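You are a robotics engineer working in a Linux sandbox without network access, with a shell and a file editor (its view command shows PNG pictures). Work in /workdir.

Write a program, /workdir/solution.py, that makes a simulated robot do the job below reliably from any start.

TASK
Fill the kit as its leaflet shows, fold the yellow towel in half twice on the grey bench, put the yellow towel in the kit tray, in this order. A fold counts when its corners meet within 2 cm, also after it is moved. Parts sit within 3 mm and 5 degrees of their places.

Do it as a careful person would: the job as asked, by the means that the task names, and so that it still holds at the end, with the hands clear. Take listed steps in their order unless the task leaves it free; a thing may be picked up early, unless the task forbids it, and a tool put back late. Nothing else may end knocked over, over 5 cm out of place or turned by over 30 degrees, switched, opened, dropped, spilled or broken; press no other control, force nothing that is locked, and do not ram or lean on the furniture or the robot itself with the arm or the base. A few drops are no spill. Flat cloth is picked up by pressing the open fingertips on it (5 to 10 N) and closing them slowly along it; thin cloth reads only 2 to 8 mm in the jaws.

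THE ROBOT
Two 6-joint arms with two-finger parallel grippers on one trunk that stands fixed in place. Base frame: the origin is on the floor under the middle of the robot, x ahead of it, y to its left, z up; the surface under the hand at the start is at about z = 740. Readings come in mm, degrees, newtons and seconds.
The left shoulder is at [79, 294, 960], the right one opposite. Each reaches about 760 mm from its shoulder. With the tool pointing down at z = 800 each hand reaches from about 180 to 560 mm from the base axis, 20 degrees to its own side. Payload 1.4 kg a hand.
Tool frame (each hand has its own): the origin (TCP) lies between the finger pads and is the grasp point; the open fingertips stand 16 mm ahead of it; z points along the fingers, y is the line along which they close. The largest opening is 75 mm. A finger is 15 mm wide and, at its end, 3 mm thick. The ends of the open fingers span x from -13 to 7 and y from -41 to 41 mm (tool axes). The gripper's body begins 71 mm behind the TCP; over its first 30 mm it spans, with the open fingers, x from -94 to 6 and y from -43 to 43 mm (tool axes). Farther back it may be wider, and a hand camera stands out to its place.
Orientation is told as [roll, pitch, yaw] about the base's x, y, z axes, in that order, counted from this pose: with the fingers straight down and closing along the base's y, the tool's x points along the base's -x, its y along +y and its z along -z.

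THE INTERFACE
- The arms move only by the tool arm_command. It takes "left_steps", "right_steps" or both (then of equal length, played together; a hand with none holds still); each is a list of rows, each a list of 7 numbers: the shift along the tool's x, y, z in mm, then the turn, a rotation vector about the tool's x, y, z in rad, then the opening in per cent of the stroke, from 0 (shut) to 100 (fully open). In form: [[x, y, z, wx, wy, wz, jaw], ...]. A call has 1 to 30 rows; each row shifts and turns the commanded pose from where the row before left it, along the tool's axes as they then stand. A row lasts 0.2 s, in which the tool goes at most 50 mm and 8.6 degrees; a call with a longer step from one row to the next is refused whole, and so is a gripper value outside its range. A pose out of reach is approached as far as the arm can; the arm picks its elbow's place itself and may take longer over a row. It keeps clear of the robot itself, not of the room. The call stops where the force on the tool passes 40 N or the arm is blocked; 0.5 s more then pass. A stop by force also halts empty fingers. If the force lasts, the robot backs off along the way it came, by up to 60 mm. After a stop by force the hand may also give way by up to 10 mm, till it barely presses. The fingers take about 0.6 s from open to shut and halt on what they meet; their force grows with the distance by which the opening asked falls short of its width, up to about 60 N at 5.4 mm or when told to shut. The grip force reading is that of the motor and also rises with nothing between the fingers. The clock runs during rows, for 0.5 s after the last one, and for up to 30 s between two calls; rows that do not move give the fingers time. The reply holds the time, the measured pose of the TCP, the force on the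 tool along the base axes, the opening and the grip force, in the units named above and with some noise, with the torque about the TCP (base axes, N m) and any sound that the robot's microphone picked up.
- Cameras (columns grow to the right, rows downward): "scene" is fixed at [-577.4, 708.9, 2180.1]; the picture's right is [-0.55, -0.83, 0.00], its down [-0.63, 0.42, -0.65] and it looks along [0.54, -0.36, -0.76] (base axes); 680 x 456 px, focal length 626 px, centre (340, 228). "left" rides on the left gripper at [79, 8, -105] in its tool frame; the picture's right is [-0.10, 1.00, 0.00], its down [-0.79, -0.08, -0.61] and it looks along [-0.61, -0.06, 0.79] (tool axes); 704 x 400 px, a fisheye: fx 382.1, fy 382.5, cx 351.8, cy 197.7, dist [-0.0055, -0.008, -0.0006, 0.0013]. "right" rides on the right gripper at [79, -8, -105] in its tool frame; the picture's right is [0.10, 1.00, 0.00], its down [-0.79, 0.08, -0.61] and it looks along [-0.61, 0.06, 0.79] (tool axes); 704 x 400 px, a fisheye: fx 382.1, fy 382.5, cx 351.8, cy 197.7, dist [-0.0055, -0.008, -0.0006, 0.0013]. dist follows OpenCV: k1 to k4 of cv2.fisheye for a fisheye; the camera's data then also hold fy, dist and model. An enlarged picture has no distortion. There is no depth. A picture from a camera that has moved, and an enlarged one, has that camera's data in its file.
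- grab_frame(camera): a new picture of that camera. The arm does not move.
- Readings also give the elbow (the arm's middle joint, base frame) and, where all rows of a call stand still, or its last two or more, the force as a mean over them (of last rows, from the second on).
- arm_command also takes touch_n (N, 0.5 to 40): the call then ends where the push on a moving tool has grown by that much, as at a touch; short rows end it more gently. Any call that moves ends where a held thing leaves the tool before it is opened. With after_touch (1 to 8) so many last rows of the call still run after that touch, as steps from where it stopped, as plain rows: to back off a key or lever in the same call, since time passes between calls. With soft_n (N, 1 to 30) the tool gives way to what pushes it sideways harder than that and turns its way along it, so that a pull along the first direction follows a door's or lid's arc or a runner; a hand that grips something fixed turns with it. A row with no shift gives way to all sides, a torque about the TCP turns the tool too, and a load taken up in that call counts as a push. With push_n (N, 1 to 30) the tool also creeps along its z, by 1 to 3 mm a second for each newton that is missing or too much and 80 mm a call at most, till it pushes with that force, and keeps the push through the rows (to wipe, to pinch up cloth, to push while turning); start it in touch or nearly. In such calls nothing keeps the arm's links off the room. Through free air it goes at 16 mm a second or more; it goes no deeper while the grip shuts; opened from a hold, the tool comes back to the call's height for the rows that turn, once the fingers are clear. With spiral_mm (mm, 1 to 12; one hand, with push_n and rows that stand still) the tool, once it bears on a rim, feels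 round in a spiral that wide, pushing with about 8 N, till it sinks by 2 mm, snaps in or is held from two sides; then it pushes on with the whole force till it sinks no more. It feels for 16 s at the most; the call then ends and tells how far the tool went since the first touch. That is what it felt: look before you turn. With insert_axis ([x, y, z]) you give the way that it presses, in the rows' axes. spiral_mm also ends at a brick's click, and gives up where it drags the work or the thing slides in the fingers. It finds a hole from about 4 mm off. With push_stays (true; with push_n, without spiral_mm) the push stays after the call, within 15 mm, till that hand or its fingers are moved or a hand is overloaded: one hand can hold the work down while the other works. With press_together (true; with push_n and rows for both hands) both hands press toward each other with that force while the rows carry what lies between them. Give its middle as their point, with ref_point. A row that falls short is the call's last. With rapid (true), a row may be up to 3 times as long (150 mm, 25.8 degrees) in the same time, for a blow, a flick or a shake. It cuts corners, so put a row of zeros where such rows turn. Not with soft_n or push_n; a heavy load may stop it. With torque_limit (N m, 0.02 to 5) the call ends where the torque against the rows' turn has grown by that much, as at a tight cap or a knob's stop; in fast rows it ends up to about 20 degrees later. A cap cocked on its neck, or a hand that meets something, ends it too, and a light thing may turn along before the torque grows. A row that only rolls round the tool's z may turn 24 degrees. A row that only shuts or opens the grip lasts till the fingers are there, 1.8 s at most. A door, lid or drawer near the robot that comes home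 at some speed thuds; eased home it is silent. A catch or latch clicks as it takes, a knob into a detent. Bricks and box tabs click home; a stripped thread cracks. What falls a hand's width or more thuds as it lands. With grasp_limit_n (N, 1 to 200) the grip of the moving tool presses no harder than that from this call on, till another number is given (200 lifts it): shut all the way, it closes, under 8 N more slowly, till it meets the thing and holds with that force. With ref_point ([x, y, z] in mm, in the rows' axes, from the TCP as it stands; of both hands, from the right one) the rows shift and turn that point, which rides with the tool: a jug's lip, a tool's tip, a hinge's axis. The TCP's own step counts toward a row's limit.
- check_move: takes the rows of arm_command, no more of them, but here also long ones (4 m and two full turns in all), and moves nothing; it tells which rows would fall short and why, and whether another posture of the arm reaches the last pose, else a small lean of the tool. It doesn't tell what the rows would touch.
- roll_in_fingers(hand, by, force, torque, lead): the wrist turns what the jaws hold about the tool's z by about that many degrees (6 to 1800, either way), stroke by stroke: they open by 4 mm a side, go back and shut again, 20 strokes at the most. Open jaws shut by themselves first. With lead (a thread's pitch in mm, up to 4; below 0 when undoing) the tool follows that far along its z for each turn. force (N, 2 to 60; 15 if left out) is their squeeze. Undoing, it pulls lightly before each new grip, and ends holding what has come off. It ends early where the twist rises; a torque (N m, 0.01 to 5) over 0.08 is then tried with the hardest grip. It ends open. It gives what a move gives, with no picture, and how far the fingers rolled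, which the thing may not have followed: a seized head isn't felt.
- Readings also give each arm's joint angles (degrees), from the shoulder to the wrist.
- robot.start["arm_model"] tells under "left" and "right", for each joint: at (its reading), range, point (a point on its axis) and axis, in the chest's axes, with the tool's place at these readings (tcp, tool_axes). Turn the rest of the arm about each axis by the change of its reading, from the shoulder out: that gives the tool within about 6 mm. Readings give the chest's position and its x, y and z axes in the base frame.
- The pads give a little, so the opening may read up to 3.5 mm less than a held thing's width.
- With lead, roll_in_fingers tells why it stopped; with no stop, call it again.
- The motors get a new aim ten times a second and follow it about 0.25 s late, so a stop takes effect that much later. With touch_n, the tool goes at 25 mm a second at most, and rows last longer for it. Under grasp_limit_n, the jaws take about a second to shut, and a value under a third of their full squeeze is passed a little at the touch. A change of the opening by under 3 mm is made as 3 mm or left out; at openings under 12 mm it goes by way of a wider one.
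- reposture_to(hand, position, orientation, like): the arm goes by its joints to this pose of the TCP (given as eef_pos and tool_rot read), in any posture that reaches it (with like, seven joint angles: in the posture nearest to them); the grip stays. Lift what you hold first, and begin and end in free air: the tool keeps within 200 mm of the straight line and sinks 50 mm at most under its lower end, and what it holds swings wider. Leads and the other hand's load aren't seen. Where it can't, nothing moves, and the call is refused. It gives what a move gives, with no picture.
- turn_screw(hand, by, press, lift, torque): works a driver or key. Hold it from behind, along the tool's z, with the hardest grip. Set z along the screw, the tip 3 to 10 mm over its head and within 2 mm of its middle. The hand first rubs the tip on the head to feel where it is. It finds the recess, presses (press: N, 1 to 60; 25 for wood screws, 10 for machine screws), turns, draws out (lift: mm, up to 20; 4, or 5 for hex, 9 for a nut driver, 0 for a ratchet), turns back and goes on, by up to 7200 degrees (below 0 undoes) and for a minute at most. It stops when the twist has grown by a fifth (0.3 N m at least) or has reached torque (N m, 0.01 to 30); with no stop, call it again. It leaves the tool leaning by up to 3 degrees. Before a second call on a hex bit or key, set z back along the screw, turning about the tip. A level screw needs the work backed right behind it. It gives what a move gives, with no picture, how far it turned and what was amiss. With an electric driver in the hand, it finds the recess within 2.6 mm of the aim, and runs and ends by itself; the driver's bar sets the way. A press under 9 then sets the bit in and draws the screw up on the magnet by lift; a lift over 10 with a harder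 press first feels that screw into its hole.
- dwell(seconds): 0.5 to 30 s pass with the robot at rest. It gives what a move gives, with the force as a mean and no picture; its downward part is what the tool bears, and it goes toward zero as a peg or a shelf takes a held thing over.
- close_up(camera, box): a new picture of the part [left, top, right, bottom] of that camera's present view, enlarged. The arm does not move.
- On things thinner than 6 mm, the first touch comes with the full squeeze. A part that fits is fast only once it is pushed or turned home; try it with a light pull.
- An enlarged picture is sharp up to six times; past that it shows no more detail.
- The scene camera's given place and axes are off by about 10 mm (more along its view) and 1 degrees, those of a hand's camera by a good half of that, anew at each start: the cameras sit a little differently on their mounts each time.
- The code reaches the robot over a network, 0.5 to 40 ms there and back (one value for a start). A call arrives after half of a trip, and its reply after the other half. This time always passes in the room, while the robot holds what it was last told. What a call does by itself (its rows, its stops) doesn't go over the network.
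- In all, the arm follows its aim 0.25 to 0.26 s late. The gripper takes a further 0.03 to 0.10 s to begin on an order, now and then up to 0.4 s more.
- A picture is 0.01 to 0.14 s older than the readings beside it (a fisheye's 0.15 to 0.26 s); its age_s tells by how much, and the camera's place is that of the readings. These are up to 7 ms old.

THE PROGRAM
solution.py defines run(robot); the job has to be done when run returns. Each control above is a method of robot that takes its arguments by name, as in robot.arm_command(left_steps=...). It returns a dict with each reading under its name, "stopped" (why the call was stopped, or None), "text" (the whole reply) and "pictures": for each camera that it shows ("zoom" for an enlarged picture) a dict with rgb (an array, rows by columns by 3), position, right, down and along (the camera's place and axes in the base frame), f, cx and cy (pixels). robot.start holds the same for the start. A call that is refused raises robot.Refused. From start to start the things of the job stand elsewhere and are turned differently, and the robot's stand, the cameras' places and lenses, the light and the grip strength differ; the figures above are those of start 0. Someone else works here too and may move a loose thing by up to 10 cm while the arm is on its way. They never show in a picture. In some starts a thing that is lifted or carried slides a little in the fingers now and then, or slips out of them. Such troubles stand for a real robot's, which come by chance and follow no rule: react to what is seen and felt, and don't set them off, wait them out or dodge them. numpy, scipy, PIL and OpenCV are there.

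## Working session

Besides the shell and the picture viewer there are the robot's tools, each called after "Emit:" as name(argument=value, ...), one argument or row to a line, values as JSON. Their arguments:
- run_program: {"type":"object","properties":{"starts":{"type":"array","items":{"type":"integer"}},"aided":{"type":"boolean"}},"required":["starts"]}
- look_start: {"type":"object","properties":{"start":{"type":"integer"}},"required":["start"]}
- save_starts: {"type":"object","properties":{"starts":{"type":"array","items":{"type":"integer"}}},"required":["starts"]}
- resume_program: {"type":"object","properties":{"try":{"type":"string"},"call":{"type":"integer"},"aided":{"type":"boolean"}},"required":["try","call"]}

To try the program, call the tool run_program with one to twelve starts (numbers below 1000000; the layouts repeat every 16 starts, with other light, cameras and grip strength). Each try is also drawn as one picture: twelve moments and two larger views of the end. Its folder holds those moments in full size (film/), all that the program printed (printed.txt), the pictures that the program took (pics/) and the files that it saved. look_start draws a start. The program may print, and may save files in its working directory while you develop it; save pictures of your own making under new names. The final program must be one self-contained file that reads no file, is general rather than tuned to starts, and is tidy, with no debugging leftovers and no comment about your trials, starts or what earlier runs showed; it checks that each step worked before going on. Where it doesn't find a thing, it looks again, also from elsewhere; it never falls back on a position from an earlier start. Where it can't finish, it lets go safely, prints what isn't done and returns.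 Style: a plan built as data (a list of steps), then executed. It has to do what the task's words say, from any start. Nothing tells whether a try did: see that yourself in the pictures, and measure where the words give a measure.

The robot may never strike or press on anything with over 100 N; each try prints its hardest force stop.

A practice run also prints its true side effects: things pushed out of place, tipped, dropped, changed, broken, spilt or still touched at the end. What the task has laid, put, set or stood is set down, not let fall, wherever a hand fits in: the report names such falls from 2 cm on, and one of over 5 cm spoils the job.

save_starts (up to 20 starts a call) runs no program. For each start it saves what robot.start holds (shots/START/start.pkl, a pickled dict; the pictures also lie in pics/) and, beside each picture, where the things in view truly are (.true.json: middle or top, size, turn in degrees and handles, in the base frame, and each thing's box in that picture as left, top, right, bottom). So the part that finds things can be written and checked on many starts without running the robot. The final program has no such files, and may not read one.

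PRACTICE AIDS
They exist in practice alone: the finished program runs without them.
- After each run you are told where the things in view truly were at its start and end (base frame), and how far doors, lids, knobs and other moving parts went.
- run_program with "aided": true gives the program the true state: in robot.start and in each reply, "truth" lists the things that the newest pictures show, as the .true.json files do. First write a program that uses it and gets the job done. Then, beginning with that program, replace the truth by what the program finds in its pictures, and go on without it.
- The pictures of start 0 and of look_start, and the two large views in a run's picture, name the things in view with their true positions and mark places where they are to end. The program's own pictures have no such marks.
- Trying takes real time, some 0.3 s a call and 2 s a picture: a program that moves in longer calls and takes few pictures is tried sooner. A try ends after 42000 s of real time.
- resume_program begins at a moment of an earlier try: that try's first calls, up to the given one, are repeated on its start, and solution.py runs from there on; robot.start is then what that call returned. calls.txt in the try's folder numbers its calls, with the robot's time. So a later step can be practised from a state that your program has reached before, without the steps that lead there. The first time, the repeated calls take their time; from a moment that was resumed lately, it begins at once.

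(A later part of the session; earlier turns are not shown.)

```bash
cd /workdir && cat src/h_cloth.py src/j_plan.py
```

```text
# ---------------------------------------------------------------- handling cloth

# For so many layers of cloth: the fingertips' force on them, the opening to ask for, and the width of a good hold.
PINCHES = {1: (10, 0.5, 1.0), 2: (12, 2.5, 3.9)}
INSET, CREEP = 28.0, 3.0
# Turns of a hand about the axes of a hanger, those that disturb the cloth least coming first.
NUDGE_COST = np.array([1, 0.3, 1.3])
NUDGES = np.array(sorted(itertools.product(range(-72, 73, 8), repeat=3), key=lambda angles: length(NUDGE_COST * angles)))
IMPOSSIBLE = 1000


def tip_pose(place, axes):
    """The hand's pose with the lowest edge of its fingertips at this place."""
    drop = np.minimum(axes[..., 2, 0] * 7, axes[..., 2, 0] * -13)
    return pose(place - FINGERTIP * axes[..., 2] - drop[..., None] * UP, axes)


def hand_room(work, arm, tools, opening=20.0):
    """How freely the hand can take each pose; negative where it cannot."""
    room = np.minimum(arm.slack(tools) - 2, arm.body_room(tools) - 8)
    shape = hand_points(arm, opening)
    points, margin = apply_each(tools[room > 0], shape), np.where(shape[:, 2] > -20, -10, 8)
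    rooms = [points[..., 2] - margin, work.leaflet_room(points) - 10, work.tray_room(points) - margin / 2,
             parts_room(work, points, None) - 4]
    room[room > 0] = np.minimum(room[room > 0], np.min(rooms, (0, 2), initial=10))
    return room


def cheapest(choices):
    """Given each hand's poses with their costs: the best set in which the arms keep apart, and its cost."""
    picks = {arm: np.argsort(costs)[:90] for arm, (_, costs) in choices.items()}
    tools, costs = ([choices[arm][column][pick] for arm, pick in picks.items()] for column in (0, 1))
    total = costs[0]
    if len(choices) == 2:
        total = np.add.outer(*costs) + crowding(arms_apart(*zip(choices, tools)) / 2)
    best = np.unravel_index(np.argmin(total), total.shape)
    return {arm: poses[k] for arm, poses, k in zip(choices, tools, best)}, total[best]


def crowding(room):
    """The cost of having so little room."""
    return 5 * np.maximum(5 - room, 0) + IMPOSSIBLE * (room <= 0)


def eased(work, tools, bar=np.eye(4)):
    """The poses nearest to these that the hands can take with their fingertips in the same places."""
    for count, enough in ((1, 15), (300, IMPOSSIBLE), (len(NUDGES), np.inf)):
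        turns = bar[:3, :3] @ turn(np.radians(NUDGES[:count])) @ bar[:3, :3].T
        choices = {}
        for arm, tool in tools.items():
            poses = pose(apply(tool, FINGERTIP * UP), turns @ tool[:3, :3]) @ pose(-FINGERTIP * UP)
            choices[arm] = poses, length(NUDGES[:count] * NUDGE_COST) + crowding(hand_room(work, arm, poses))
        best, cost = cheapest(choices)
        if cost < enough:
            break
    return best


def pinches(work, arm, place, axes, yaws, tilt=0.0):
    """Poses with their costs for a pinch along one of the headings `axes`, the middle one for choice.

    The hand faces roughly one of the `yaws`; `tilt` lowers the finger at the back.
    """
    axis, yaw, lean = (values.ravel() for values in np.meshgrid(axes, yaws, np.arange(-30, 55, 3)))
    tilts = turn(np.radians(tilt) * raised(toward(axis - 90)))
    tools = tip_pose(place, tilts @ hand_axes(axis + 90 * np.sign(wrapped(yaw - axis)), lean))
    room = np.minimum(hand_room(work, arm, tools, 55), arm.slack(shifted(tools, 40 * UP)))
    return tools, abs(lean) + 1.7 * abs(axis - np.mean(axes)) + 12 * abs(arm.angles_for(tools)[:, 5]) + crowding(room)


def plan_pinch(work, places, axes, yaws, play=0, tilt=0.0):
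    """The best hands and poses for pinches at one or two places on the bench, or None."""
    places, slews = raised(places), np.arange(-play, play + 1, 10)
    places[:, 2] = TRAY_FLOOR * (work.tray_room(places + UP) < 0)
    teams = [arms for arms in itertools.permutations(work.arms, len(places))
             if (places[0] - places[-1]) @ (arms[0].shoulder - arms[-1].shoulder) >= 0]
    plans = [cheapest({arm: pinches(work, arm, place, axis + slews, yaw, tilt)
                       for arm, place, axis, yaw in zip(arms, places, axes, yaws)}) for arms in teams]
    tools, cost = min(plans, key=lambda plan: plan[1])
    return tools if cost < IMPOSSIBLE else None


def has_cloth(arm):
    return arm.width > arm.jaw + 0.5


def hover(work, tools, opening):
    """Bring the open hands over these poses, each from its own side."""
    for arm in work.arms:
        if arm not in tools:
            work.park(arm)
    above = eased(work, {arm: work.outward(arm, shifted(tools[arm], 85 * UP), 120 * (len(tools) - 1)) for arm in tools})
    for arm in sorted(above, key=work.is_parked):
        arm.jaw = opening
        work.reach(arm, above[arm], 120)
    work.move({arm: [shifted(tool, 55 * UP)] for arm, tool in tools.items()}, step=20, rest=1)


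def pinch(work, tools, layers=1, anchor=None):
    """Press the hovering fingertips on the cloth and gather it."""
    opening = max(arm.jaw for arm in tools)
    work.move({arm: [shifted(tool, 12 * UP)] for arm, tool in tools.items()}, step=20, rest=1)
    work.move({arm: [shifted(tool, UP)] for arm, tool in tools.items()}, step=6)
    force, shut, _ = PINCHES[layers]
    work.bear_down(tools, force)
    if anchor is not None and len(tools) == 1:
        ways = {arm: unit(raised(arm.tool[:3, 1]) * (arm.tool[:3, 1] @ (anchor - arm.tool[:3, 3]))) for arm in tools}
        work.move({arm: [arm.preloaded(arm.tool, force * (0.3 * way - UP))] for arm, way in ways.items()}, step=6)
    work_jaws(work, tools, [*np.arange(shut, opening - 3, 4)[::-1], shut], anchor)
    say(work, 'shut')
    if not all(map(has_cloth, tools)):
        raise Failure("the fingers did not catch the cloth")


def work_jaws(work, arms, openings, anchor=None):
    """Take the jaws through these openings; the finger nearer to the point `anchor` stays in its place."""
    paths = {}
    for arm in arms:
        way = arm.aim[:3, 1] * [1, 1, abs(arm.aim[2, 1]) > 0.4]
        way *= 0 if anchor is None else np.sign(way @ (anchor - arm.aim[:3, 3]))
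        paths[arm] = [shifted(arm.aim, (arm.jaw - opening) / 2 * way) for opening in openings]
    work.follow(paths, openings, grasp_limit_n=200)


def take_near_edge(work, layers, depth, yaws, trailing):
    """Gather `depth` of the towel at its near corners, and lift it.

    The hands' `yaws` and the hanger's `trailing` side are counted from the way into the cloth.
    Returns the hanger, and how much cloth each hand has gathered.
    """
    frame, size, _ = work.towel.rectangle()
    edge, inward, opening = frame @ pose([-size[0] / 2, 0, 0]), frame[:2, 0], depth + 14
    places = apply(edge, [[depth - opening / 2, side * (size[1] / 2 - INSET), 0] for side in (1, -1)])
    tools = plan_pinch(work, places, [heading(inward)] * 2, heading(inward) + np.array(yaws), tilt=1.5)
    if tools is None:
        raise Failure("the towel's near corners cannot be reached")
    log('edge', [(a.hand, round(heading(-t[:3, 0])), round(-t[2, 0] * 57)) for a, t in tools.items()])
    hover(work, tools, opening)
    seen = lying_end(work, edge, size[1])
    tools = {arm: seen @ inverse(edge) @ tool for arm, tool in tools.items()}
    pinch(work, tools, layers, raised(inward))
    flaps = {arm: apply(inverse(seen) @ arm.tool, FINGERTIP * UP)[0] + CREEP for arm in tools}
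    hanger = Hanger(work, tools, heading(inward) + trailing)
    hanger.go([shifted(hanger.frame, raised(8 * inward, 35))], 10, 2)
    log('flaps', list(flaps.values()))
    say(work, 'lifted')
    if min(arm.width for arm in tools) < PINCHES[layers][2]:
        raise Failure("the fingers did not catch every layer")
    hanger.go([shifted(hanger.frame, raised(50 * inward, 115)), shifted(hanger.frame, raised(100 * inward, 255))])
    return hanger, flaps


def take_crease(work):
    """Raise the folded towel's crease with the left hand, so that the right can take all layers by their faces."""
    (left, right), (frame, size, _) = work.arms, work.towel.rectangle()
    crease, axis, inward = frame @ pose([-size[0] / 2, 0, 0]), heading(frame[:3, 0]), frame[:3, 0]
    tools, cost = cheapest({left: pinches(work, left, apply(crease, [42, 50, 45]), axis, (axis - 90, axis + 90), 2),
                            right: pinches(work, right, apply(crease, [42, -2, 33]), axis, axis - 90, 50)})
    log('crease', cost, [(a.hand, round(heading(-t[:3, 0])), round(-t[2, 0] * 57)) for a, t in tools.items()])
    if cost >= IMPOSSIBLE:
        raise Failure("the folded towel cannot be reached")
    bite = {left: shifted(tools[left], -22 * inward - 45 * UP)}
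    hover(work, bite, 64)
    pinch(work, bite, 1, frame[:3, 3])
    work.move({left: [tools[left]]}, step=8)
    say(work, 'raised')
    right.jaw = 56
    work.reach(right, shifted(tools[right], 50 * UP - 70 * inward), 80)
    work.move({right: [shifted(tools[right], 3 * UP - 45 * inward)]}, step=10, rest=1)
    say(work, 'before')
    work.move({right: [shifted(tools[right], 2 * UP)]}, step=8, rest=1)
    say(work, 'under')
    work.set_jaws({right: PINCHES[2][1]})
    say(work, 'taken')
    work.set_jaws({left: 30})
    work.move({left: [shifted(left.tool, 60 * UP), work.outward(left, shifted(left.tool, 90 * UP), 100)]}, step=15)
    work.park(left)
    say(work, 'alone')
    if right.width < 3.6:
        raise Failure("the fingers did not catch all layers")
    return Hanger(work, [right], axis)


class Hanger:
    """The hands that hold the cloth, moved as one rigid bar.

    The bar's frame lies midway between the fingertips, with y along the bar; the cloth trails along x.
    """

    def __init__(self, work, arms, trailing):
        tips = [apply(arm.tool, FINGERTIP * UP) for arm in arms]
        if len(tips) == 2:
            trailing += wrapped(heading(tips[0] - tips[1]) + 90 - trailing, 180)
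        self.work = work
        self.frame = pose(raised(np.mean(tips, 0)), yawed(trailing))
        self.hands = {arm: inverse(at_height(self.frame, tip[2])) @ arm.tool for arm, tip in zip(arms, tips)}
        self.sides = {arm: np.sign(round(apply(hand, FINGERTIP * UP)[1])) for arm, hand in self.hands.items()}

    @property
    def place(self):
        return self.frame[:2, 3]

    @property
    def loaded(self):
        return all(map(has_cloth, self.hands))

    def go(self, frames, step=25.0, rest=0):
        """Carry the bar through these frames."""
        stations = [eased(self.work, {arm: frame @ hand for arm, hand in self.hands.items()}, frame) for frame in frames]
        self.work.move({arm: [tools[arm] for tools in stations] for arm in self.hands}, step, rest)
        self.frame = frames[-1]

    def widen(self, distance):
        self.hands = {arm: shifted(hand, [0, self.sides[arm] * distance / 2, 0]) for arm, hand in self.hands.items()}

    def tighten(self):
        """Draw the hands apart till the cloth holds them back; returns how far apart they are then."""
        for _ in range(10):
            self.widen(24)
            self.go([self.frame], 6, 1)
            asked, span = (length(np.subtract(*(apply(tool, FINGERTIP * UP) for tool in tools)))
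                           for tools in (self.hands.values(), [arm.tool for arm in self.hands]))
            if asked - span > 11 or not self.loaded:
                break
        log('taut', asked, span)
        self.widen(span - asked - 3)
        return span

    def lay(self, end, hang, run_up=np.inf):
        """Lay the cloth, which hangs that far down, on what is under the frame `end`, and let go there."""
        stations = [(min(1.07 * hang + 25, run_up), hang + 25, 0), (min(1.07 * hang, run_up - 15), 0.97 * hang, 0),
                    (0.8 * hang, 0.8 * hang, 0), (0.47 * hang, 0.47 * hang + 5, 10), (20, 28, 30), (0, 10, 35)]
        frames = [end @ twist([x, 0, z, 0, -tilt, 0]) for x, z, tilt in stations]
        self.go(frames[:1], rest=3)
        say(self.work, 'hung')
        self.go(frames[1:], rest=1)
        self.work.set_jaws({arm: 22 for arm in self.hands})
        self.go([end @ twist([-22, 0, 55, 0, -30, 0])], 15)
        self.widen(90)
        self.go([end @ twist([-10, 0, 110, 0, -10, 0])])
        say(self.work, 'laid')
        self.work.expect_towel(end, [-35, -180], [hang + 45, 180])

    def put_down(self, end, flaps):
        """Let go so that the cloth which each hand has gathered unfolds onto the y axis of the frame `end`."""
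        slope, flap = np.polyfit([apply(self.hands[arm], FINGERTIP * UP)[1] for arm in flaps], list(flaps.values()), 1)
        line = end @ pose([flap, 0, 0], turn(-slope * UP))
        self.go([line @ twist([8, 0, 36, 0, -20, 0]), line @ twist([0, 0, 21, 0, -27, 0])], 10, 1)
        say(self.work, 'down')
        work_jaws(self.work, self.hands, [10, 22, 36, 50, 50], end[:3, 0])
        say(self.work, 'open')
        self.go([line @ twist([-25, 0, 70, 0, -25, 0])], 15)
        self.widen(90)
        self.go([line @ pose([-10, 0, 120])])


def pat(work, corner, sweep=False):
    """Press a corner of the cloth flat; with `sweep`, first brush it outward in case it has turned over."""
    way = toward(corner.inward)
    tools = plan_pinch(work, [corner.apex + 18 * way], [corner.inward], [corner.inward + np.array([-90, 90])], 80)
    if tools:
        stations = [(48, 40), (48, 7), (26, 9), (8, 14), (-2, 8), (-4, 3)] if sweep else [(0, 25), (0, 4)]
        hover(work, tools, 0)
        work.move({arm: [shifted(tool, raised(x * way, z)) for x, z in stations] for arm, tool in tools.items()}, 7, 1)
        work.bear_down(tools, 4)
        say(work, 'pat')
        work.move({arm: [shifted(tool, 60 * UP)] for arm, tool in tools.items()}, step=12)


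# ---------------------------------------------------------------- the plan

def let_go(work):
    """Lower whatever the hands hold, release it and rise clear."""
    for arm in work.arms:
        arm.forget_command()
    laden = [arm for arm in work.arms if arm.jaw < 5 and has_cloth(arm)]
    if laden:
        lowered = {arm: [at_height(arm.tool, min(arm.tool[2, 3], GRIP_HEIGHT - PAD_AHEAD))] for arm in laden}
        work.move(lowered, step=10, touch_n=12)
        work.set_jaws({arm: arm.width + JAW_SPARE for arm in laden})
    low = [arm for arm in work.arms if arm.tool[2, 3] < 80]
    if low:
        work.move({arm: [drawn_back(arm.tool), at_height(work.outward(arm, drawn_back(arm.tool), 60 * (len(low) - 1)), 110)]
                   for arm in low}, step=12)


def clear_hands(work):
    for arm in work.arms:
        work.park(arm)


@dataclass(frozen=True)
class Step:
    """One step of the plan. When it fails, the work is taken up again `back` steps before it."""

    task: str
    action: Callable
    arguments: tuple = ()
    back: int = 0
    tries: int = 2


JOB = [
    Step("find the kit tray", find_tray),
    Step("calibrate the left arm", calibrate_arm, ("left",)),
    Step("calibrate the right arm", calibrate_arm, ("right",)),
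    Step("find the leaflet", find_leaflet),
    Step("read the leaflet", read_leaflet, back=1),
    Step("find the kit's parts", find_parts),
    Step("put the ink jars in their pockets", fill_pockets, ("jar",), back=1, tries=3),
    Step("put the stamps in their pockets", fill_pockets, ("stamp",), back=2, tries=3),
    Step("check the kit", check_kit, back=3, tries=3),
    Step("slide the tray aside", make_room),
    Step("spread the towel", spread_towel, tries=8),
    Step("fold the towel once", fold_once, back=1, tries=5),
    Step("check the first fold", check_fold, ((1, 2),), back=2, tries=6),
    Step("fold the towel again", fold_again, back=1, tries=5),
    Step("check the second fold", check_fold, ((2, 2),), back=4, tries=6),
    Step("put the towel in the tray", stow_towel, back=1, tries=6),
    Step("pat the towel's corners flat", pat_towel),
    Step("check the towel in the tray", check_tray, back=7, tries=4),
]
TIDYING = [
    Step("slide the tray back", fetch_tray),
    Step("take the hands clear", clear_hands),
]


def execute(work, plan):
    """Work through the plan; returns the steps that are left undone."""
    position, failures = 0, Counter()
    while position < len(plan):
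        step = plan[position]
        try:
            step.action(work, *step.arguments)
            position += 1
        except (Failure, work.robot.Refused) as trouble:
            print(f"Trouble in the step '{step.task}': {trouble}.")
            let_go(work)
            failures[step] += 1
            if failures[step] == step.tries:
                break
            position -= step.back
    return plan[position:]


def run(robot):
    work = Workplace(robot)
    undone = execute(work, JOB) + execute(work, TIDYING)
    print("Not done: " + "; ".join(step.task for step in undone) if undone else "The job is done.")
```

```bash
cd /workdir && cat src/i_fold.py dev/n1.py dev/n2.py
```

```text
# ---------------------------------------------------------------- folding the towel

def folding_place(work, aside=0.0):
    """The middle of the stretch of bench that both hands reach best.

    With `aside` = 1, it lies as far left as suits the left hand at its far side and the right at its near side.
    """
    x, y = (work.left.shoulder + work.right.shoulder)[:2] / 2
    middle = max(BENCH[0, 0] + 40, x + 205) + TOWEL_SIDE / 2
    return np.array([middle, max(y + aside * 0.42 * (middle - x), 50)])


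def slide_tray(work, goal):
    """Take the tray by its side wall and slide it to this pose."""
    arm, wall = work.right, np.array([-15, TRAY_WALL / 2 - TRAY_HALF[1], 11])
    work.park(work.left)
    for _ in range(4):
        refind_tray(work, arm)
        distance, angle = gap(work.tray, goal)
        if distance < 12 and angle < 5:
            return
        leans = np.arange(-20, 45, 4)
        grips = tip_pose(wall, hand_axes(0, leans))
        room = np.min([hand_room(work, arm, tray @ grips, 30) for tray in (work.tray, goal)], 0)
        grip = grips[np.argmax(np.minimum(room, 1) - 0.01 * abs(leans))]
        arm.jaw = 30
        work.swing(arm, shifted(work.tray @ grip, 35 * UP))
        work.move({arm: [work.tray @ grip]}, step=10)
        work.set_jaws({arm: 0}, grasp_limit_n=40)
        if arm.width > TRAY_WALL / 3:
            work.move({arm: [goal @ grip]}, step=12, rest=1)
            work.settle({arm: goal @ grip}, 4)
            work.bear_down([arm], 0)
            work.tray = levelled(arm.tool @ inverse(grip))
        work.set_jaws({arm: 30})
        work.move({arm: [shifted(arm.tool, 50 * UP)]}, step=15)
    raise Failure("the tray would not slide")


def make_room(work):
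    """Slide the tray to the right, out of the way of the towel."""
    y = np.clip(folding_place(work)[1] - 400, BENCH[0, 1] + TRAY_HALF[1] + 25, 0)
    slide_tray(work, pose([0, y, 0]))


def trail_out(work):
    """Lift the towel by the corner that stands out most, or failing that anywhere, and trail it out across the bench."""
    shape = work.towel
    middle = shape.points.mean(0)
    corners = sorted(shape.corners(), key=lambda corner: corner.doubt - length(corner.tip - middle) / 20 + work.random.uniform())
    spots = [corner.hem(side) for corner in corners for side in (1, -1)]
    spots += [(0.7 * point + 0.3 * middle, 90) for point in shape.points[::30]]
    tools = next(filter(None, (plan_pinch(work, [place], [axis], [(axis - 90, axis + 90)], 10) for place, axis in spots)), None)
    if tools is None:
        raise Failure("the towel cannot be reached")
    log('trail', [(a.hand, t[:2, 3]) for a, t in tools.items()])
    hover(work, tools, 50)
    pinch(work, tools)
    hanger = Hanger(work, tools, 90)
    hanger.go([at_height(hanger.frame, 180)])
    hanger.lay(pose(raised(folding_place(work) + [-20, -110]), yawed(90)), 1.3 * TOWEL_SIDE)


def hang_out(work, tools):
    """Lift the towel by two spots of its rim, stretch it and lay it down toward the robot."""
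    middle = folding_place(work, 0.4)
    hover(work, tools, 50)
    pinch(work, tools)
    hanger = Hanger(work, tools, 0)
    hanger.go([at_height(hanger.frame, 120), pose(raised(middle + [40, 0], TOWEL_SIDE + 30))])
    if hanger.loaded:
        hanger.tighten()
    end = pose(raised(middle + [15 + 35 * (work.towel.share < 0.5) - TOWEL_SIDE / 2, 0]))
    hanger.lay(end, TOWEL_SIDE - 25, work.leaflet_room(end[:3, 3]) / np.cos(np.radians(LEAFLET_LEAN)) - 15)


def edge_grips(work):
    """Pinches at the two corners of the outline that most likely span one of the towel's edges, or None."""
    shape, pairs = work.towel, []
    if shape.share < 0.36 and length(np.ptp(shape.points, axis=0)) < 400:
        return None
    for first, second in itertools.permutations(shape.corners(), 2):
        span, along = length(second.tip - first.tip), unit(second.tip - first.tip)
        bulge = -((shape.points - first.tip) @ left_of(along)).min()
        doubt = (min(first.doubt, 3) + min(second.doubt, 3) + abs(span - TOWEL_SIDE + 8) / 22 + bulge / 30
                 - (2 if shape.share > 0.93 else 0.3) * along[1] + work.random.uniform(0, 0.4))
        if span > 0.7 * TOWEL_SIDE and doubt < 8:
            pairs.append((doubt, *zip(first.hem(1), second.hem(-1))))
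    for doubt, places, axes in sorted(pairs, key=lambda pair: pair[0]):
        tools = plan_pinch(work, places, axes, np.add.outer(axes, [-90, 90]), 20)
        log('pair', doubt, np.ravel(places), np.round(axes), tools is not None)
        if tools:
            return tools
    return None


def lies_flat(work):
    """Whether the towel lies open, after any turned-up corners have been smoothed out."""
    for smoothed in (False, True):
        _, size, stray = work.towel.rectangle()
        turned_up = [corner for corner in work.towel.quadrangle() if corner.bluntness > (19 if smoothed else 13)]
        if size.min() < 0.93 * TOWEL_SIDE or stray > (16 if smoothed else 30):
            return False
        if smoothed or not turned_up and stray < 16:
            return not turned_up
        for corner in turned_up:
            pat(work, corner, sweep=True)
        see_towel(work)


def spread_towel(work):
    """Lift the towel and lay it out again till it lies flat; where that brings no gain, start afresh from a corner."""
    wanted = 0
    for _ in range(8):
        see_towel(work)
        if lies_flat(work):
            work.towel_size = work.towel.rectangle()[1][::-1]
            return
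        tools = edge_grips(work) if work.towel.share > wanted else None
        wanted = max(min(work.towel.share + 0.1, 0.75), wanted + 0.09) if tools else 0
        if tools:
            hang_out(work, tools)
        else:
            trail_out(work)
        mark(work)
    raise Failure("the towel does not lie flat yet")


def fold(work, end, *bite):
    """Hang the towel up by its near edge, trail its free end onto the y axis of `end`, and lay the held end on it."""
    size = work.towel.rectangle()[1]
    hanger, flaps = take_near_edge(work, *bite)
    depth, half = np.mean(list(flaps.values())), size[1] / 2
    hang = size[0] - depth
    hanger.go([blend(hanger.frame, end @ pose([-70, 0, hang + 28]), share) for share in (0.33, 0.67, 1)], rest=5)
    stations = (-62, hang + 11), (60, hang - 27), (100, hang - 52), (160, hang - 132), (depth + 64, 98)
    hanger.go([end @ pose([x, 0, z]) for x, z in stations], 20, 2)
    say(work, 'over')
    top = apply(hanger.frame, list(itertools.product((-22, 40), np.linspace(-half - 18, half + 18, 9), (-30, 28))))
    end = lying_end(work, end, size[1], top)
    hanger.put_down(end, flaps)
    log('rel', apply(inverse(end), C()).round().astype(int).tolist() if len(C()) else '')
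    work.expect_towel(end, [-30, -half - 30], [200, half + 30])


def fold_once(work):
    """Fold the towel's near edge onto its far edge."""
    end = pose(raised(folding_place(work) + [10, 0]), yawed(SLANT - 90)) @ pose([-TOWEL_SIDE / 4, 0, 0])
    fold(work, end, 1, 46, (90, 90), 0)


def fold_again(work):
    """Fold the doubled towel's near end onto its far end."""
    end = pose([work.right.shoulder[0] + 435, folding_place(work)[1] + 20, 0], yawed(180 + SLANT))
    fold(work, end, 2, 52, (-90, 90), 180)


def check_fold(work, parts):
    """See that the towel's outline is what is left of it when its sides are cut into so many parts."""
    see_towel(work, 2.0 * max(parts))
    _, size, stray = work.towel.rectangle()
    excess = size - work.towel_size / parts
    if excess.min() < -14 or excess.max() > 14 or stray > 12:
        raise Failure("the towel's corners do not meet")


def stow_towel(work):
    """Take the folded towel by its crease, turn it toward the tray and draw it over the wall into the bay."""
    size, hanger = work.towel.rectangle()[1], take_crease(work)
    middle = pose([size[0] / 2 - 24, 0, 0])
    end = work.tray @ pose(BAY_MIDDLE, yawed(90)) @ inverse(middle)
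    turning = at_height(hanger.frame, 36) @ middle, end @ pose([260, 0, 32]) @ middle @ pose([0, 0, 0], yawed(8))
    hanger.go([blend(*turning, share) @ inverse(middle) for share in np.linspace(0, 1, 6)], 10)
    say(work, 'turned')
    hanger.go([end @ pose([x, 0, z]) for x, z in ((215, 90), (140, 90), (65, 60), (0, 26))], 12, 1)
    work_jaws(work, hanger.hands, [14, 20, 20], -UP)
    hanger.go([end @ pose([-42, 0, 42]), end @ pose([-70, 0, 80])], 8)
    say(work, 'out')
    work.expect_towel(work.tray, [-70, -130], [170, 130])


def pat_towel(work):
    """Press the four stacked corners flat."""
    see_towel(work, TRAY_FLOOR + 5, convex=True)
    pat(work, work.towel.quadrangle()[3])


def check_tray(work):
    """See that the towel lies inside the tray's bay, still folded."""
    see_towel(work, TRAY_FLOOR + 5, convex=True)
    _, size, stray = work.towel.rectangle()
    if abs(apply(inverse(work.tray), raised(work.towel.points)) - BAY_MIDDLE).max() > TRAY_HALF[1]:
        raise Failure("the towel is not inside the bay")
    if abs(size - work.towel_size / 2).max() > 18 or stray > 18:
        raise Failure("the towel has come unfolded")


def fetch_tray(work):
    """Slide the tray back to where it was found."""
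    if gap(work.tray, np.eye(4))[0] > 12:
        slide_tray(work, np.eye(4))
def rel(f):return str(apply(inverse(f),apply(Rig.T0,Rig.truth['yellow towel']['own_corners'])).round().astype(int).tolist()).replace(', ',',')
def tips(w,f):return [apply(inverse(f)@a.tool,16*UP).round() for a in w.arms]
def take_end(work, hem, width, tools, opening, layers):
    log('edge', [(a.hand, round(heading(-t[:3, 0])), round(-t[2, 0] * 57)) for a, t in tools.items()])
    hover(work, tools, opening)
    seen = lying_end(work, hem, width);log(rel(seen))
    pinch(work, {arm: seen @ inverse(hem) @ tool for arm, tool in tools.items()}, layers, seen[:3, 3] if layers == 1 else None)
    log(tips(work,seen),rel(seen))
    return seen
def double(work, hem, size, end):
    hanger = Hanger(work, work.arms, heading(hem[:3, 0]))
    grip = inverse(hem) @ hanger.frame
    hang = size[0] - grip[0, 3]
    bar = end @ grip @ pose([-grip[0, 3], 0, 0])
    hanger.go([hanger.frame @ twist([x, 0, z, 0, t, 0]) for x, z, t in ((8, 35, 25), (40, 115, 50), (60, 255, 55))])
    hanger.go([blend(hanger.frame, bar @ twist([-85, 0, hang + 25, 0, 60, 0]), s) for s in (.5, 1)], rest=5)
    say(work,'hung');log(rel(levelled(hanger.frame)))
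    stations = (-77, hang + 11, 60), (35, hang - 24, 60), (75, hang - 52, 60), (135, hang - 132, 60), (95, 100, 40), (55, 30, 5)
    hanger.go([bar @ twist([x, 0, z, 0, t, 0]) for x, z, t in stations], 20, 2)
    say(work, 'over')
    end = lying_end(work, end, size[1]);log(rel(end))
    hanger.widen(2)
    hanger.go([shifted(end @ grip, z * UP) for z in (16, 11)], 8, 1)
    work.settle({a: a.aim for a in work.arms})
    work.move({a: [shifted(a.aim, -7 * UP)] for a in work.arms}, step=3)
    log(tips(work,end),rel(end))
    work.expect_towel(end, [-30, -size[1] / 2 - 30], [200, size[1] / 2 + 30])
    return end
def rise(work,end):
    work.move({a: [shifted(a.tool, 60 * UP)] for a in work.arms}, step=12,rest=1)
    log(rel(end))
    work.move({a: [work.outward(a,shifted(a.tool, 50 * UP),60)] for a in work.arms})
def fold1(work):
    frame, size, _ = work.towel.rectangle()
    hem, yaw = frame @ pose([size[0] / 2, 0, 0], yawed(180)), heading(frame[:3, 0])
    places = apply(hem, [[13, side * (size[1] / 2 - 37), 0] for side in (-1, 1)])
    hem = take_end(work, hem, size[1], plan_pinch(work, places, [yaw + 90] * 2, [yaw] * 2), 50, 1)
    end = double(work, hem, size, pose([work.right.shoulder[0] + 460, folding_place(work)[1] + 20, 0], yawed(180)))
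    for a in work.arms:
        work.move({b: [b.preloaded(b.tool, (-3 if b is a else -10) * UP)] for b in work.arms}, step=6, rest=1)
        work_jaws(work, [a], np.arange(6, 55, 4), end[:3, 3])
        log(tips(work,end),rel(end))
    rise(work,end)
    see_towel(work,4)
def fold2(work):
    left, right = work.arms
    frame, size, _ = work.towel.rectangle()
    hem, yaw, half = frame @ pose([0, -size[1] / 2, 0], yawed(90)), heading(frame[:3, 0]), size[0] / 2
    tools, cost = cheapest({left: pinches(work, left, apply(hem, [17, 17 - half, 0]), yaw + 45, yaw - 45),
                            right: pinches(work, right, apply(hem, [24, half - 24, 0]), yaw - 45, yaw + 45)})
    log(cost)
    PINCHES[2]=(10,1,3)
    hem = take_end(work, hem, size[0], tools, 72, 2);snap(work,left,60);snap(work,right,60)
    end = double(work, hem, size[::-1], pose([work.right.shoulder[0] + 440, folding_place(work)[1] - 20, 0], yawed(140)))
    work.bear_down(work.arms,2)
    work_jaws(work, work.arms, np.arange(6, 44, 6));log(rel(end))
    rise(work,end);full(work,left,right)
    see_towel(work,6)
@guarded
def run(robot):
    w,k=restore(robot);Rig.k=0
    if k<12:fold1(w);checkpoint(w,13,'fold1')
    fold2(w);checkpoint(w,15,'fold2')
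```

```bash
cd /workdir && cat src/c_cell.py dev/dbg.py; cat dev/ed.py dev/vs.py dev/vn.py
```

```text
# ---------------------------------------------------------------- the workplace

BENCH = np.array([[-200.0, -440.0], [420.0, 800.0]])
LEAFLET_LEAN, LEAFLET_HEIGHT = 30.0, 275.0


class Workplace(Rig):
    """The robot together with what it knows of the bench."""

    def __init__(self, robot):
        super().__init__(robot)
        self.tray = np.eye(4)
        self.leaflet = None
        self.orders = []
        self.parts = {}
        self.filled = set()
        self.towel = None
        self.towel_size = None
        self.towel_area = raised(grid([-170, 170], [150, 550], 30)).reshape(-1, 3)
        self.random = np.random.default_rng(0)

    @property
    def taken(self):
        return [order.place for order in self.filled]

    def expect_towel(self, frame, low, high):
        self.towel_area = apply(frame, raised(grid(low, high, 30))).reshape(-1, 3)

    def leaflet_room(self, points):
        """Distance of points from the leaflet; till it is found, from all the space behind the tray."""
        if self.leaflet is None:
            return TRAY_HALF[0] + 0.25 * points[..., 2] - points[..., 0]
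        foot, half_width = self.leaflet
        x, y, z = np.moveaxis(apply(inverse(foot), points), -1, 0)
        lean = np.radians(LEAFLET_LEAN)
        return outside(z * np.sin(lean) - x * np.cos(lean), abs(y) - half_width, z - LEAFLET_HEIGHT)

    def tray_room(self, points):
        x, y, z = np.moveaxis(apply(inverse(self.tray), points), -1, 0)
        beyond = outside(abs(x) - TRAY_HALF[0], abs(y) - TRAY_HALF[1])
        walls = np.minimum(abs(beyond + TRAY_WALL / 2), abs(x - FOAM_END - TRAY_WALL / 2)) - TRAY_WALL / 2
        return np.min([outside(beyond, z - TRAY_FLOOR), outside(beyond, x - FOAM_END, z - FOAM_TOP),
                       outside(np.maximum(beyond, walls), z - TRAY_RIM)], 0)

    def drawn_in(self, arm, bearing, z=200.0):
        return pose(raised(arm.shoulder[:2] + 300 * toward(bearing), z), hand_axes(bearing))

    def route(self, arm, goal, floor):
        """A way to the pose through free air above `floor`, with the hand drawn in if need be."""
        first, last = (at_height(tool, max(tool[2, 3], floor)) for tool in (arm.tool, goal))
        bearings = [arm.bearing(tool[:3, 3]) for tool in (first, last)]
        near, far = (self.drawn_in(arm, bearing, floor + 20) for bearing in bearings)
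        high = [self.drawn_in(arm, bearing) for bearing in bearings]
        routes, other = [], self.other(arm)
        for detour in ([], [near], [far], high[:1], high[1:], high):
            path = arm.joint_path([first, *detour, last])
            path[:, 2, 3] = np.maximum(path[:, 2, 3], floor)
            room = np.min([self.leaflet_room(apply_each(path, arm.outline(arm.width))).min(1) - 45,
                           arm.body_room(path) - 5, arms_apart((arm, path), (other, other.tool[None]))[:, 0] - 25], 0)
            routes.append((np.maximum(-room, 0).max() + 4 * len(routes), [first, *path, goal]))
        return min(routes, key=lambda route: route[0])[1]

    def swing(self, arm, goal, floor=110.0):
        """Go to a pose through free air; returns whether the hand got there."""
        for extra in (0, 0, 50):
            self.move({arm: self.route(arm, goal, floor + extra)}, rest=2)
            if gap(arm.tool, goal)[0] < 14:
                return True
            log('RESYNC', gap(arm.tool, goal))
            arm.forget_command()
        return False

    def reach(self, arm, goal, floor=110.0):
        if not self.swing(arm, goal, floor):
            raise Failure(f"the {arm.hand} hand did not get where it was sent")

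    def outward(self, arm, tool, distance):
        """The pose shifted to the arm's own side."""
        return shifted(tool, distance * unit(arm.shoulder - self.other(arm).shoulder))

    def parking(self, arm):
        return self.drawn_in(arm, heading(arm.stand[:3, 0]) + (65 if arm is self.left else -65), 220)

    def is_parked(self, arm):
        return gap(arm.tool, self.parking(arm))[0] < 40

    def park(self, arm):
        """Fold the arm away to its own side."""
        if not self.is_parked(arm):
            self.reach(arm, self.parking(arm))

    def lookouts(self, arm, count=30000):
        """A random choice of tool poses in free air from which the camera can look round."""
        bearing = np.radians(self.random.uniform(-110, 110, count))
        reach, z = self.random.uniform(170, 620, count), self.random.uniform(110, 400, count)
        places = np.c_[arm.pivot[:2] + reach[:, None] * toward(np.degrees(bearing)), BENCH_HEIGHT + z]
        wrists = self.random.uniform([-65, -45, -110], [20, 45, 110], (count, 3))
        axes = turn(bearing[:, None] * UP) @ Rotation.from_euler("YXZ", wrists, degrees=True).as_matrix()
        tools = arm.stand @ pose(places, axes @ FINGERS_DOWN)
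        tools = tools[arm.slack(tools) > 5]
        points = apply_each(tools, arm.outline(arm.width))
        free = (points[..., 2] > 90) & (self.leaflet_room(points) > 45)
        return tools[free.all(1) & (arm.body_room(tools) > 35)]

    @staticmethod
    def in_sight(arm, tools, points, border=12):
        """For each tool pose, which of the points its camera would have in plain view."""
        lens = arm.lens
        lens.frame, lens.clear = arm.mount, np.ones_like(lens.clear)
        for hull in gripper_hulls(arm.width):
            lens.hide(hull, border + 8)
        pixels = lens.pixels(apply_each(inverse(tools @ arm.mount), points))
        inside = ((pixels > border) & (pixels < lens.size - border)).all(-1)
        columns, rows = np.moveaxis(np.clip(pixels, 0, lens.size - 1).astype(int), -1, 0)
        return inside & (lens.clear[rows, columns] > 0)

    def face(self, arm, points, border=20, within=400, normal=UP, steepness=0.7):
        """Take the camera to where it sees most of the points well; returns which it sees."""
        tools = self.lookouts(arm)
        sight = (tools @ arm.mount)[:, None, :3, 3] - points
        squareness = unit(sight) @ normal
        seen = self.in_sight(arm, tools, points, border) & (length(sight) < within) & (squareness > steepness)
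        effort = length(arm.angles_for(tools) - arm.angles_for(arm.tool))
        best = np.argmax((seen * (1 + squareness)).mean(1) - 0.02 * effort)
        if seen[best].any():
            self.swing(arm, tools[best])
        return seen[best]

    def survey(self, arm, points, most, **wishes):
        """Pictures that between them show the points."""
        for _ in range(most):
            seen = self.face(arm, points, **wishes)
            if seen.any():
                yield self.look(arm)
            if seen.all() or not seen.any():
                return
            points = points[~seen]


def find_tray(work):
    """Look round for the tray, and found the bench frame on it."""
    work.set_jaws({arm: 0 for arm in work.arms})
    work.park(work.left)
    arm = work.right
    for reach, bearing in itertools.product((260, 350), (30, -10, 55, -45)):
        place = raised(arm.shoulder[:2] + reach * toward(bearing), 230)
        work.move({arm: arm.joint_path([arm.tool, pose(place, hand_axes(bearing - 25))])}, rest=2)
        view = work.look(arm)
        tray = search_tray(view)
        if tray is not None:
            arm.calibrate([(view.read_frame, inverse(tray) @ view.frame)])
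            work.left.rough_stand = arm.rough_stand
            work.left.set_errors(work.left.errors)
            return
    raise Failure("the kit tray is nowhere to be seen")


def foam_marks(work):
    return apply(work.tray, raised(grid([-160, -108], [-52, 108], 27), FOAM_TOP)).reshape(-1, 3)


def calibrate_arm(work, hand, wanted=10):
    """Learn the arm's errors by looking at the tray from many postures."""
    arm, other = work.arms if hand == "left" else work.arms[::-1]
    work.park(other)
    marks = foam_marks(work)
    sightings, visited = [], [arm.angles_for(arm.tool)]
    for _ in range(3 * wanted):
        tools = work.lookouts(arm)
        sight = (tools @ arm.mount)[:, :3, 3] - marks.mean(0)
        tools = tools[(length(sight) < 400) & (unit(sight)[:, 2] > 0.7)]
        tools = tools[np.argsort(-work.in_sight(arm, tools, marks, 20).mean(1), kind="stable")[:60]]
        angles = arm.angles_for(tools)
        novelty = length((angles[:, None] - visited) * [2, 1, 1, 1, 1.5, 0.7]).min(1)
        visited.append(angles[np.argmax(novelty)])
        work.swing(arm, tools[np.argmax(novelty)])
        view = work.look(arm)
        tray = track_tray(view, work.tray, (14, 9, 6, 4, 3, 2, 2)) if sightings else None
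        tray = search_tray(view) if tray is None else tray
        if tray is None:
            log('cal lost')
            continue
        sightings.append((view.read_frame, work.tray @ inverse(tray) @ view.frame))
        misfit = arm.calibrate(sightings)
        if misfit.max() > 4:
            log('cal pop', hand, len(sightings), misfit.round(1))
            sightings.pop(int(np.argmax(misfit)))
            arm.calibrate(sightings)
        if len(sightings) == wanted:
            log('cal', hand, misfit.round(1))
            arm.calibrated = True
            return
    raise Failure(f"the {hand} arm could not be calibrated on the tray")


def refind_tray(work, arm):
    """Look where the tray stands now."""
    for shift in ([0, 0, 0], [0, -90, 0], [0, 90, 0], [90, 0, 0]):
        work.face(arm, foam_marks(work) + shift, border=50, within=450)
        view = work.look(arm)
        tray = track_tray(view, work.tray, (12, 8, 5, 3, 2, 2), work.taken)
        tray = search_tray(view, work.taken) if tray is None else tray
        if tray is not None:
            log('refind', tray[:3, 3], heading(tray[:3, 0]))
            work.tray = levelled(tray)
            return
    raise Failure("the kit tray was lost from sight")

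import pickle, time
np.set_printoptions(precision=1,suppress=True,linewidth=200)
_T0=time.time()
def log(*a):
    import re
    t=' '.join(map(str,a));t=re.sub(r'np\.\w+|array|, dtype=\w+|[()]','',t);t=re.sub(r'(\.\d\d)\d+',r'\1',t);t=re.sub(r' +',' ',t).replace('[ ','[').replace(' ]',']')
    with open('out.txt','a') as f:print(f'{getattr(Rig,"n",0)}:',t,file=f)
_call=Rig.call;Rig.n=0;SETTLE=[];Rig.truth={};VIEWS=[]
def _dcall(self,control,**k):
    r=_call(self,control,**k);Rig.n+=1;self.last=r
    for t in r.get('truth') or []:
        if 'centre' in t:Rig.truth[t['name']]=t
    if r.get('stopped') and 'touch' not in str(r['stopped']):log('STOP',r['stopped'])
    if 'out of reach' in r.get('text',''):log('REACH',[l[:11]+l[56:190] for l in r['text'].split('\n') if 'out of reach' in l],*([[np.degrees(a.angles_for(a.aim)).round() for a in self.arms],arms_apart(*[(a,a.aim[None]) for a in self.arms])] if 'other arm' in r['text'] else []))
    return r
Rig.call=_dcall
_look=Rig.look
def _dlook(self,arm,at=None):
    v=_look(self,arm,at);d=dict(v.__dict__);d['clear']=(v.clear>0);VIEWS.append(dict(view=d,n=Rig.n,hand=arm.hand,tool=arm.tool,width=arm.width,truth=dict(Rig.truth),T0=getattr(Rig,'T0',None),tag=getattr(self,'tag','')));return v
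Rig.look=_dlook
def save_state(w,f='state.pkl'):
    pickle.dump(dict(arms=[(a.rough_stand,a.errors) for a in w.arms],truth=Rig.truth,extra={k:v for k,v in w.__dict__.items() if k in('tray','leaflet','bench')}),open(f,'wb'))
def save_views():
    for v in VIEWS:
        d=v['view'];d['rgb']=cv2.imencode('.jpg',d['rgb'],[cv2.IMWRITE_JPEG_QUALITY,97,cv2.IMWRITE_JPEG_SAMPLING_FACTOR,cv2.IMWRITE_JPEG_SAMPLING_FACTOR_444])[1];d['clear']=cv2.imencode('.png',np.uint8(d['clear']))[1]
    pickle.dump(VIEWS,open('views.pkl','wb'))
def load_state(w,S):
    for a,(r,e) in zip(w.arms,S['arms']):a.rough_stand=r;a.set_errors(e);a.calibrated=True
    w.__dict__.update(S['extra']);Rig.truth.update(S['truth'])
def TT():
    t=Rig.truth['kit tray'];return inverse(pose([*t['centre'][:2],740],yawed(t['yaw']+90)))
import traceback
def guarded(f):
    def run(robot):
        try:f(robot)
        except Failure as e:log('FAILURE',e)
        except Exception:open('out.txt','a').write(traceback.format_exc()[-900:])
        finally:save_views();log('real time',round(time.time()-_T0))
    return run

import os,hashlib
def startup(robot):
    w=Workplace(robot);key=hashlib.md5(robot.start['pictures']['scene']['rgb'][::40,::40].tobytes()[:0]+repr((robot.start['pictures']['scene']['position'],robot.start['left_eef_pos'])).encode()).hexdigest()[:8];f=f'/workdir/dev/cal/{key}.pkl'
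    if os.path.exists(f):
        load_state(w,pickle.load(open(f,'rb')));w.set_jaws({a:0 for a in w.arms});w.park(w.left)
    else:
        find_tray(w)
        for h in HANDS:calibrate_arm(w,h)
        save_state(w,f)
    return w
def C():return apply(Rig.T0,Rig.truth['yellow towel']['own_corners']).round().astype(int) if 'yellow towel' in Rig.truth else np.zeros(0)
def CC():
    c=C()
    if not len(c):return ''
    if np.ptp(c[:,:2],axis=0).max()<60:
        c=c[np.argsort(c[:,2],kind='stable')];return f'{c[0].tolist()} {(c[1:]-c[0]).tolist()} SPREAD {length(c[:,None]-c).max():.0f}'.replace(', ',',')
    return str(c.tolist()).replace(', ',',')
SNAP={}
def snap(w,a,r=50):
    w.tag='end';w.look(a,apply(a.tool,np.array(list(itertools.product((-r*.8,r*.8),(-r,r),(16,))))+[15,0,0]))
def peek(w,p=None,r=200):
    S=View(pickle.load(open(SCENE,'rb'))['pictures']['scene'])
    p=np.mean([apply(a.tool,[0,0,16]) for a in w.arms if not w.is_parked(a)],0) if p is None else p
    c=S.project(apply(inverse(w.right.stand),p));h=r*626/1800
    pic=w.call('close_up',camera='scene',box=[int(c[0]-1.4*h),int(c[1]-h),int(c[0]+1.4*h),int(c[1]+h)])['pictures']['zoom']
    v=View(pic);d=dict(v.__dict__);d['clear']=v.clear>0;VIEWS.append(dict(view=d,n=Rig.n,hand='scene',truth=dict(Rig.truth),T0=Rig.T0,tag='snap'))
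SCENE='/workdir/shots/0/start.pkl'
def full(w,*arms):
    for a in arms:w.tag='snap';w.look(a)
def say(w,t,extra=None):
    log(t,*[(a.width,round(apply(a.tool,[0,0,16])[2])) for a in w.arms],CC() if extra is None else [e.round() for e in extra.values()])
    if extra is None and Rig.k in SNAP:snap(w,getattr(w,SNAP[Rig.k]))
def show(w):
    s=w.towel;f,size,stray=s.rectangle()
    log('shape',round(s.share,2),f[:2,3].round(),round(heading(f[:3,0])),size.round(),round(stray),[round(c.bluntness) for c in s.quadrangle()] if stray<30 else '',CC())
def mark(w):checkpoint(w,Rig.k,'mark')
def _key(r):return '/workdir/dev/cp/%.1f_%.0f_%.0f.pkl'%(r['clock'],*[np.round(sum(r[h+'_eef_pos'])/5) for h in HANDS])
def checkpoint(w,k,name):
    r=w.call('dwell',seconds=.5);rb=w.robot;w.robot=None
    import io,sys
    S=dict(w=_plain(w),n=Rig.n,k=k,truth=Rig.truth,T0=getattr(Rig,'T0',None),pos=r['left_eef_pos']+r['right_eef_pos']);pickle.dump(S,open(_key(r),'wb'));pickle.dump(S,open(f'cp{Rig.n}.pkl','wb'));w.robot=rb;log('CP next',k,name,'t',r['clock'],round(time.time()-_T0))
def _plain(w):
    d=dict(w.__dict__);d.pop('last',0);d.pop('left');d.pop('right');d['arms']=[{**a.__dict__,'lens':{**a.lens.__dict__,'rgb':None,'clear':np.uint8(a.lens.clear)}} for a in w.arms]
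    d['orders']=[o.__dict__ for o in w.orders];d['parts']={w.orders.index(o):p.__dict__ for o,p in w.parts.items()};d['filled']=[w.orders.index(o) for o in w.filled];d['towel']=w.towel and w.towel.__dict__;return d
def _mk(c,d):o=c.__new__(c);o.__dict__.update(d);return o
def _work(d):
    w=_mk(Workplace,d);w.left,w.right=w.arms=[_mk(Arm,{**a,'lens':_mk(View,a['lens'])}) for a in d['arms']];w.orders=[_mk(Part,o) for o in d['orders']]
    w.parts={w.orders[i]:_mk(Part,p) for i,p in d['parts'].items()};w.filled={w.orders[i] for i in d['filled']};w.towel=d['towel'] and _mk(Shape,d['towel']);return w
def restore(robot):
    import glob
    r=robot.start
    if r['clock']==0:
        Rig.truth.update({t['name']:t for t in r.get('truth') or [] if 'centre' in t})
        w=startup(robot)
        if Rig.truth:Rig.T0=TT()
        return w,0
    L=[pickle.load(open(f,'rb')) for f in glob.glob('/workdir/dev/cp/*.pkl') if abs(float(f.split('/')[-1].split('_')[0])-r['clock'])<.35]
    S=min(L,key=lambda S:length(np.subtract(S['pos'],r['left_eef_pos']+r['right_eef_pos'])));w=_work(S['w']);w.robot=robot;Rig.n=S['n'];Rig.truth.update(S['truth']);Rig.T0=S['T0'];return w,S['k']
def steps(robot,first=None,last=99,fails=99,snaps={}):
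    SNAP.update(snaps)
    w,k=restore(robot);k=max(k,3) if first is None else first;L=JOB+TIDYING;F=Counter()
    w.__dict__.setdefault('towel_area',raised(grid([-170,170],[150,550],30)).reshape(-1,3));w.__dict__.setdefault('towel_size',np.array([320,335]))
    while k<min(len(L),last):
        s=L[k];Rig.k=k
        try:s.action(w,*s.arguments);k+=1
        except (Failure,robot.Refused) as e:
            log('FAIL',s.task,e);let_go(w);F[s]+=1;k-=s.back
            if F[s]==s.tries or sum(F.values())>=fails:last=0
        checkpoint(w,k,s.action.__name__)
    return w
class F:
    def __init__(s,n):
        import glob;s.p=glob.glob(f'/workdir/src/{n}_*.py')[0] if len(n)==1 else '/workdir/'+n;s.t=open(s.p).read()
    def sub(s,a,b,new):
        i=s.t.index(a);j=s.t.index(b,i+1) if b else len(s.t);s.t=s.t[:i]+new+s.t[j:];return s.w()
    def rep(s,a,b):
        assert a in s.t,a;s.t=s.t.replace(a,b);return s.w()
    def w(s):open(s.p,'w').write(s.t);return s
from sol import *
from mo import montage
import sys,os,re
R=sorted(os.listdir('../runs'));a=sys.argv[1];ims=[];lab=[]
for r in (R[-int(a):] if a.isdigit() else [x for x in R if re.search(a,x)]):
  G=[]
  for v in views(r):
    if v['tag']!='towel':continue
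    G.append(v)
    if 'shape' not in v:continue
    P=v['shape'];c=(P.max(0)+P.min(0))/2;h=max(np.ptp(P,axis=0).max()/2+25,110);k=2*h/400
    cells=raised(c+h-k*np.stack(np.mgrid[:400,:400],-1));im=np.zeros((400,400,3),np.uint8)
    for g in G[::-1]:
      col,seen=g['view'].colours(cells);im[seen]=col[seen][:,::-1]
    px=lambda p:tuple(((c+h-p[:2])/k)[::-1].round().astype(int).tolist())
    for p in P[::2]:cv2.circle(im,px(p),0,(255,0,0),-1)
    if 'yellow towel' in v['truth']:
      T=v['T0']
      for i,p in enumerate(apply(T,v['truth']['yellow towel']['own_corners'])):cv2.circle(im,px(p),4,(255,0,255),1);cv2.putText(im,str(i),px(p),0,.5,(0,0,0),1)
    ims.append(im);lab.append(f"{r[:3]} {v['n']} x{len(G)} {c.round()}");G=[]
s=eval('slice(%s)'%sys.argv[4]) if len(sys.argv)>4 else slice(None)
montage(ims[s],min(len(ims[s]),int(sys.argv[2])),'v.png',float(sys.argv[3]),lab[s])
from sol import *
from mo import montage
import sys,os,re
r=sorted(os.listdir('../runs'))[-1]
S=[v for v in views(r) if v['tag'] in(sys.argv[3:] or ('snap','end'))]
cv2.imwrite('v1.png',np.zeros((8,8,3),np.uint8))
if S:montage([cv2.resize(v['view'].rgb[:,:,::-1],(560,400)) for v in S],min(len(S),int(sys.argv[1])),'v1.png',float(sys.argv[2]),[f"{v['n']} {v['hand']}" for v in S])
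```

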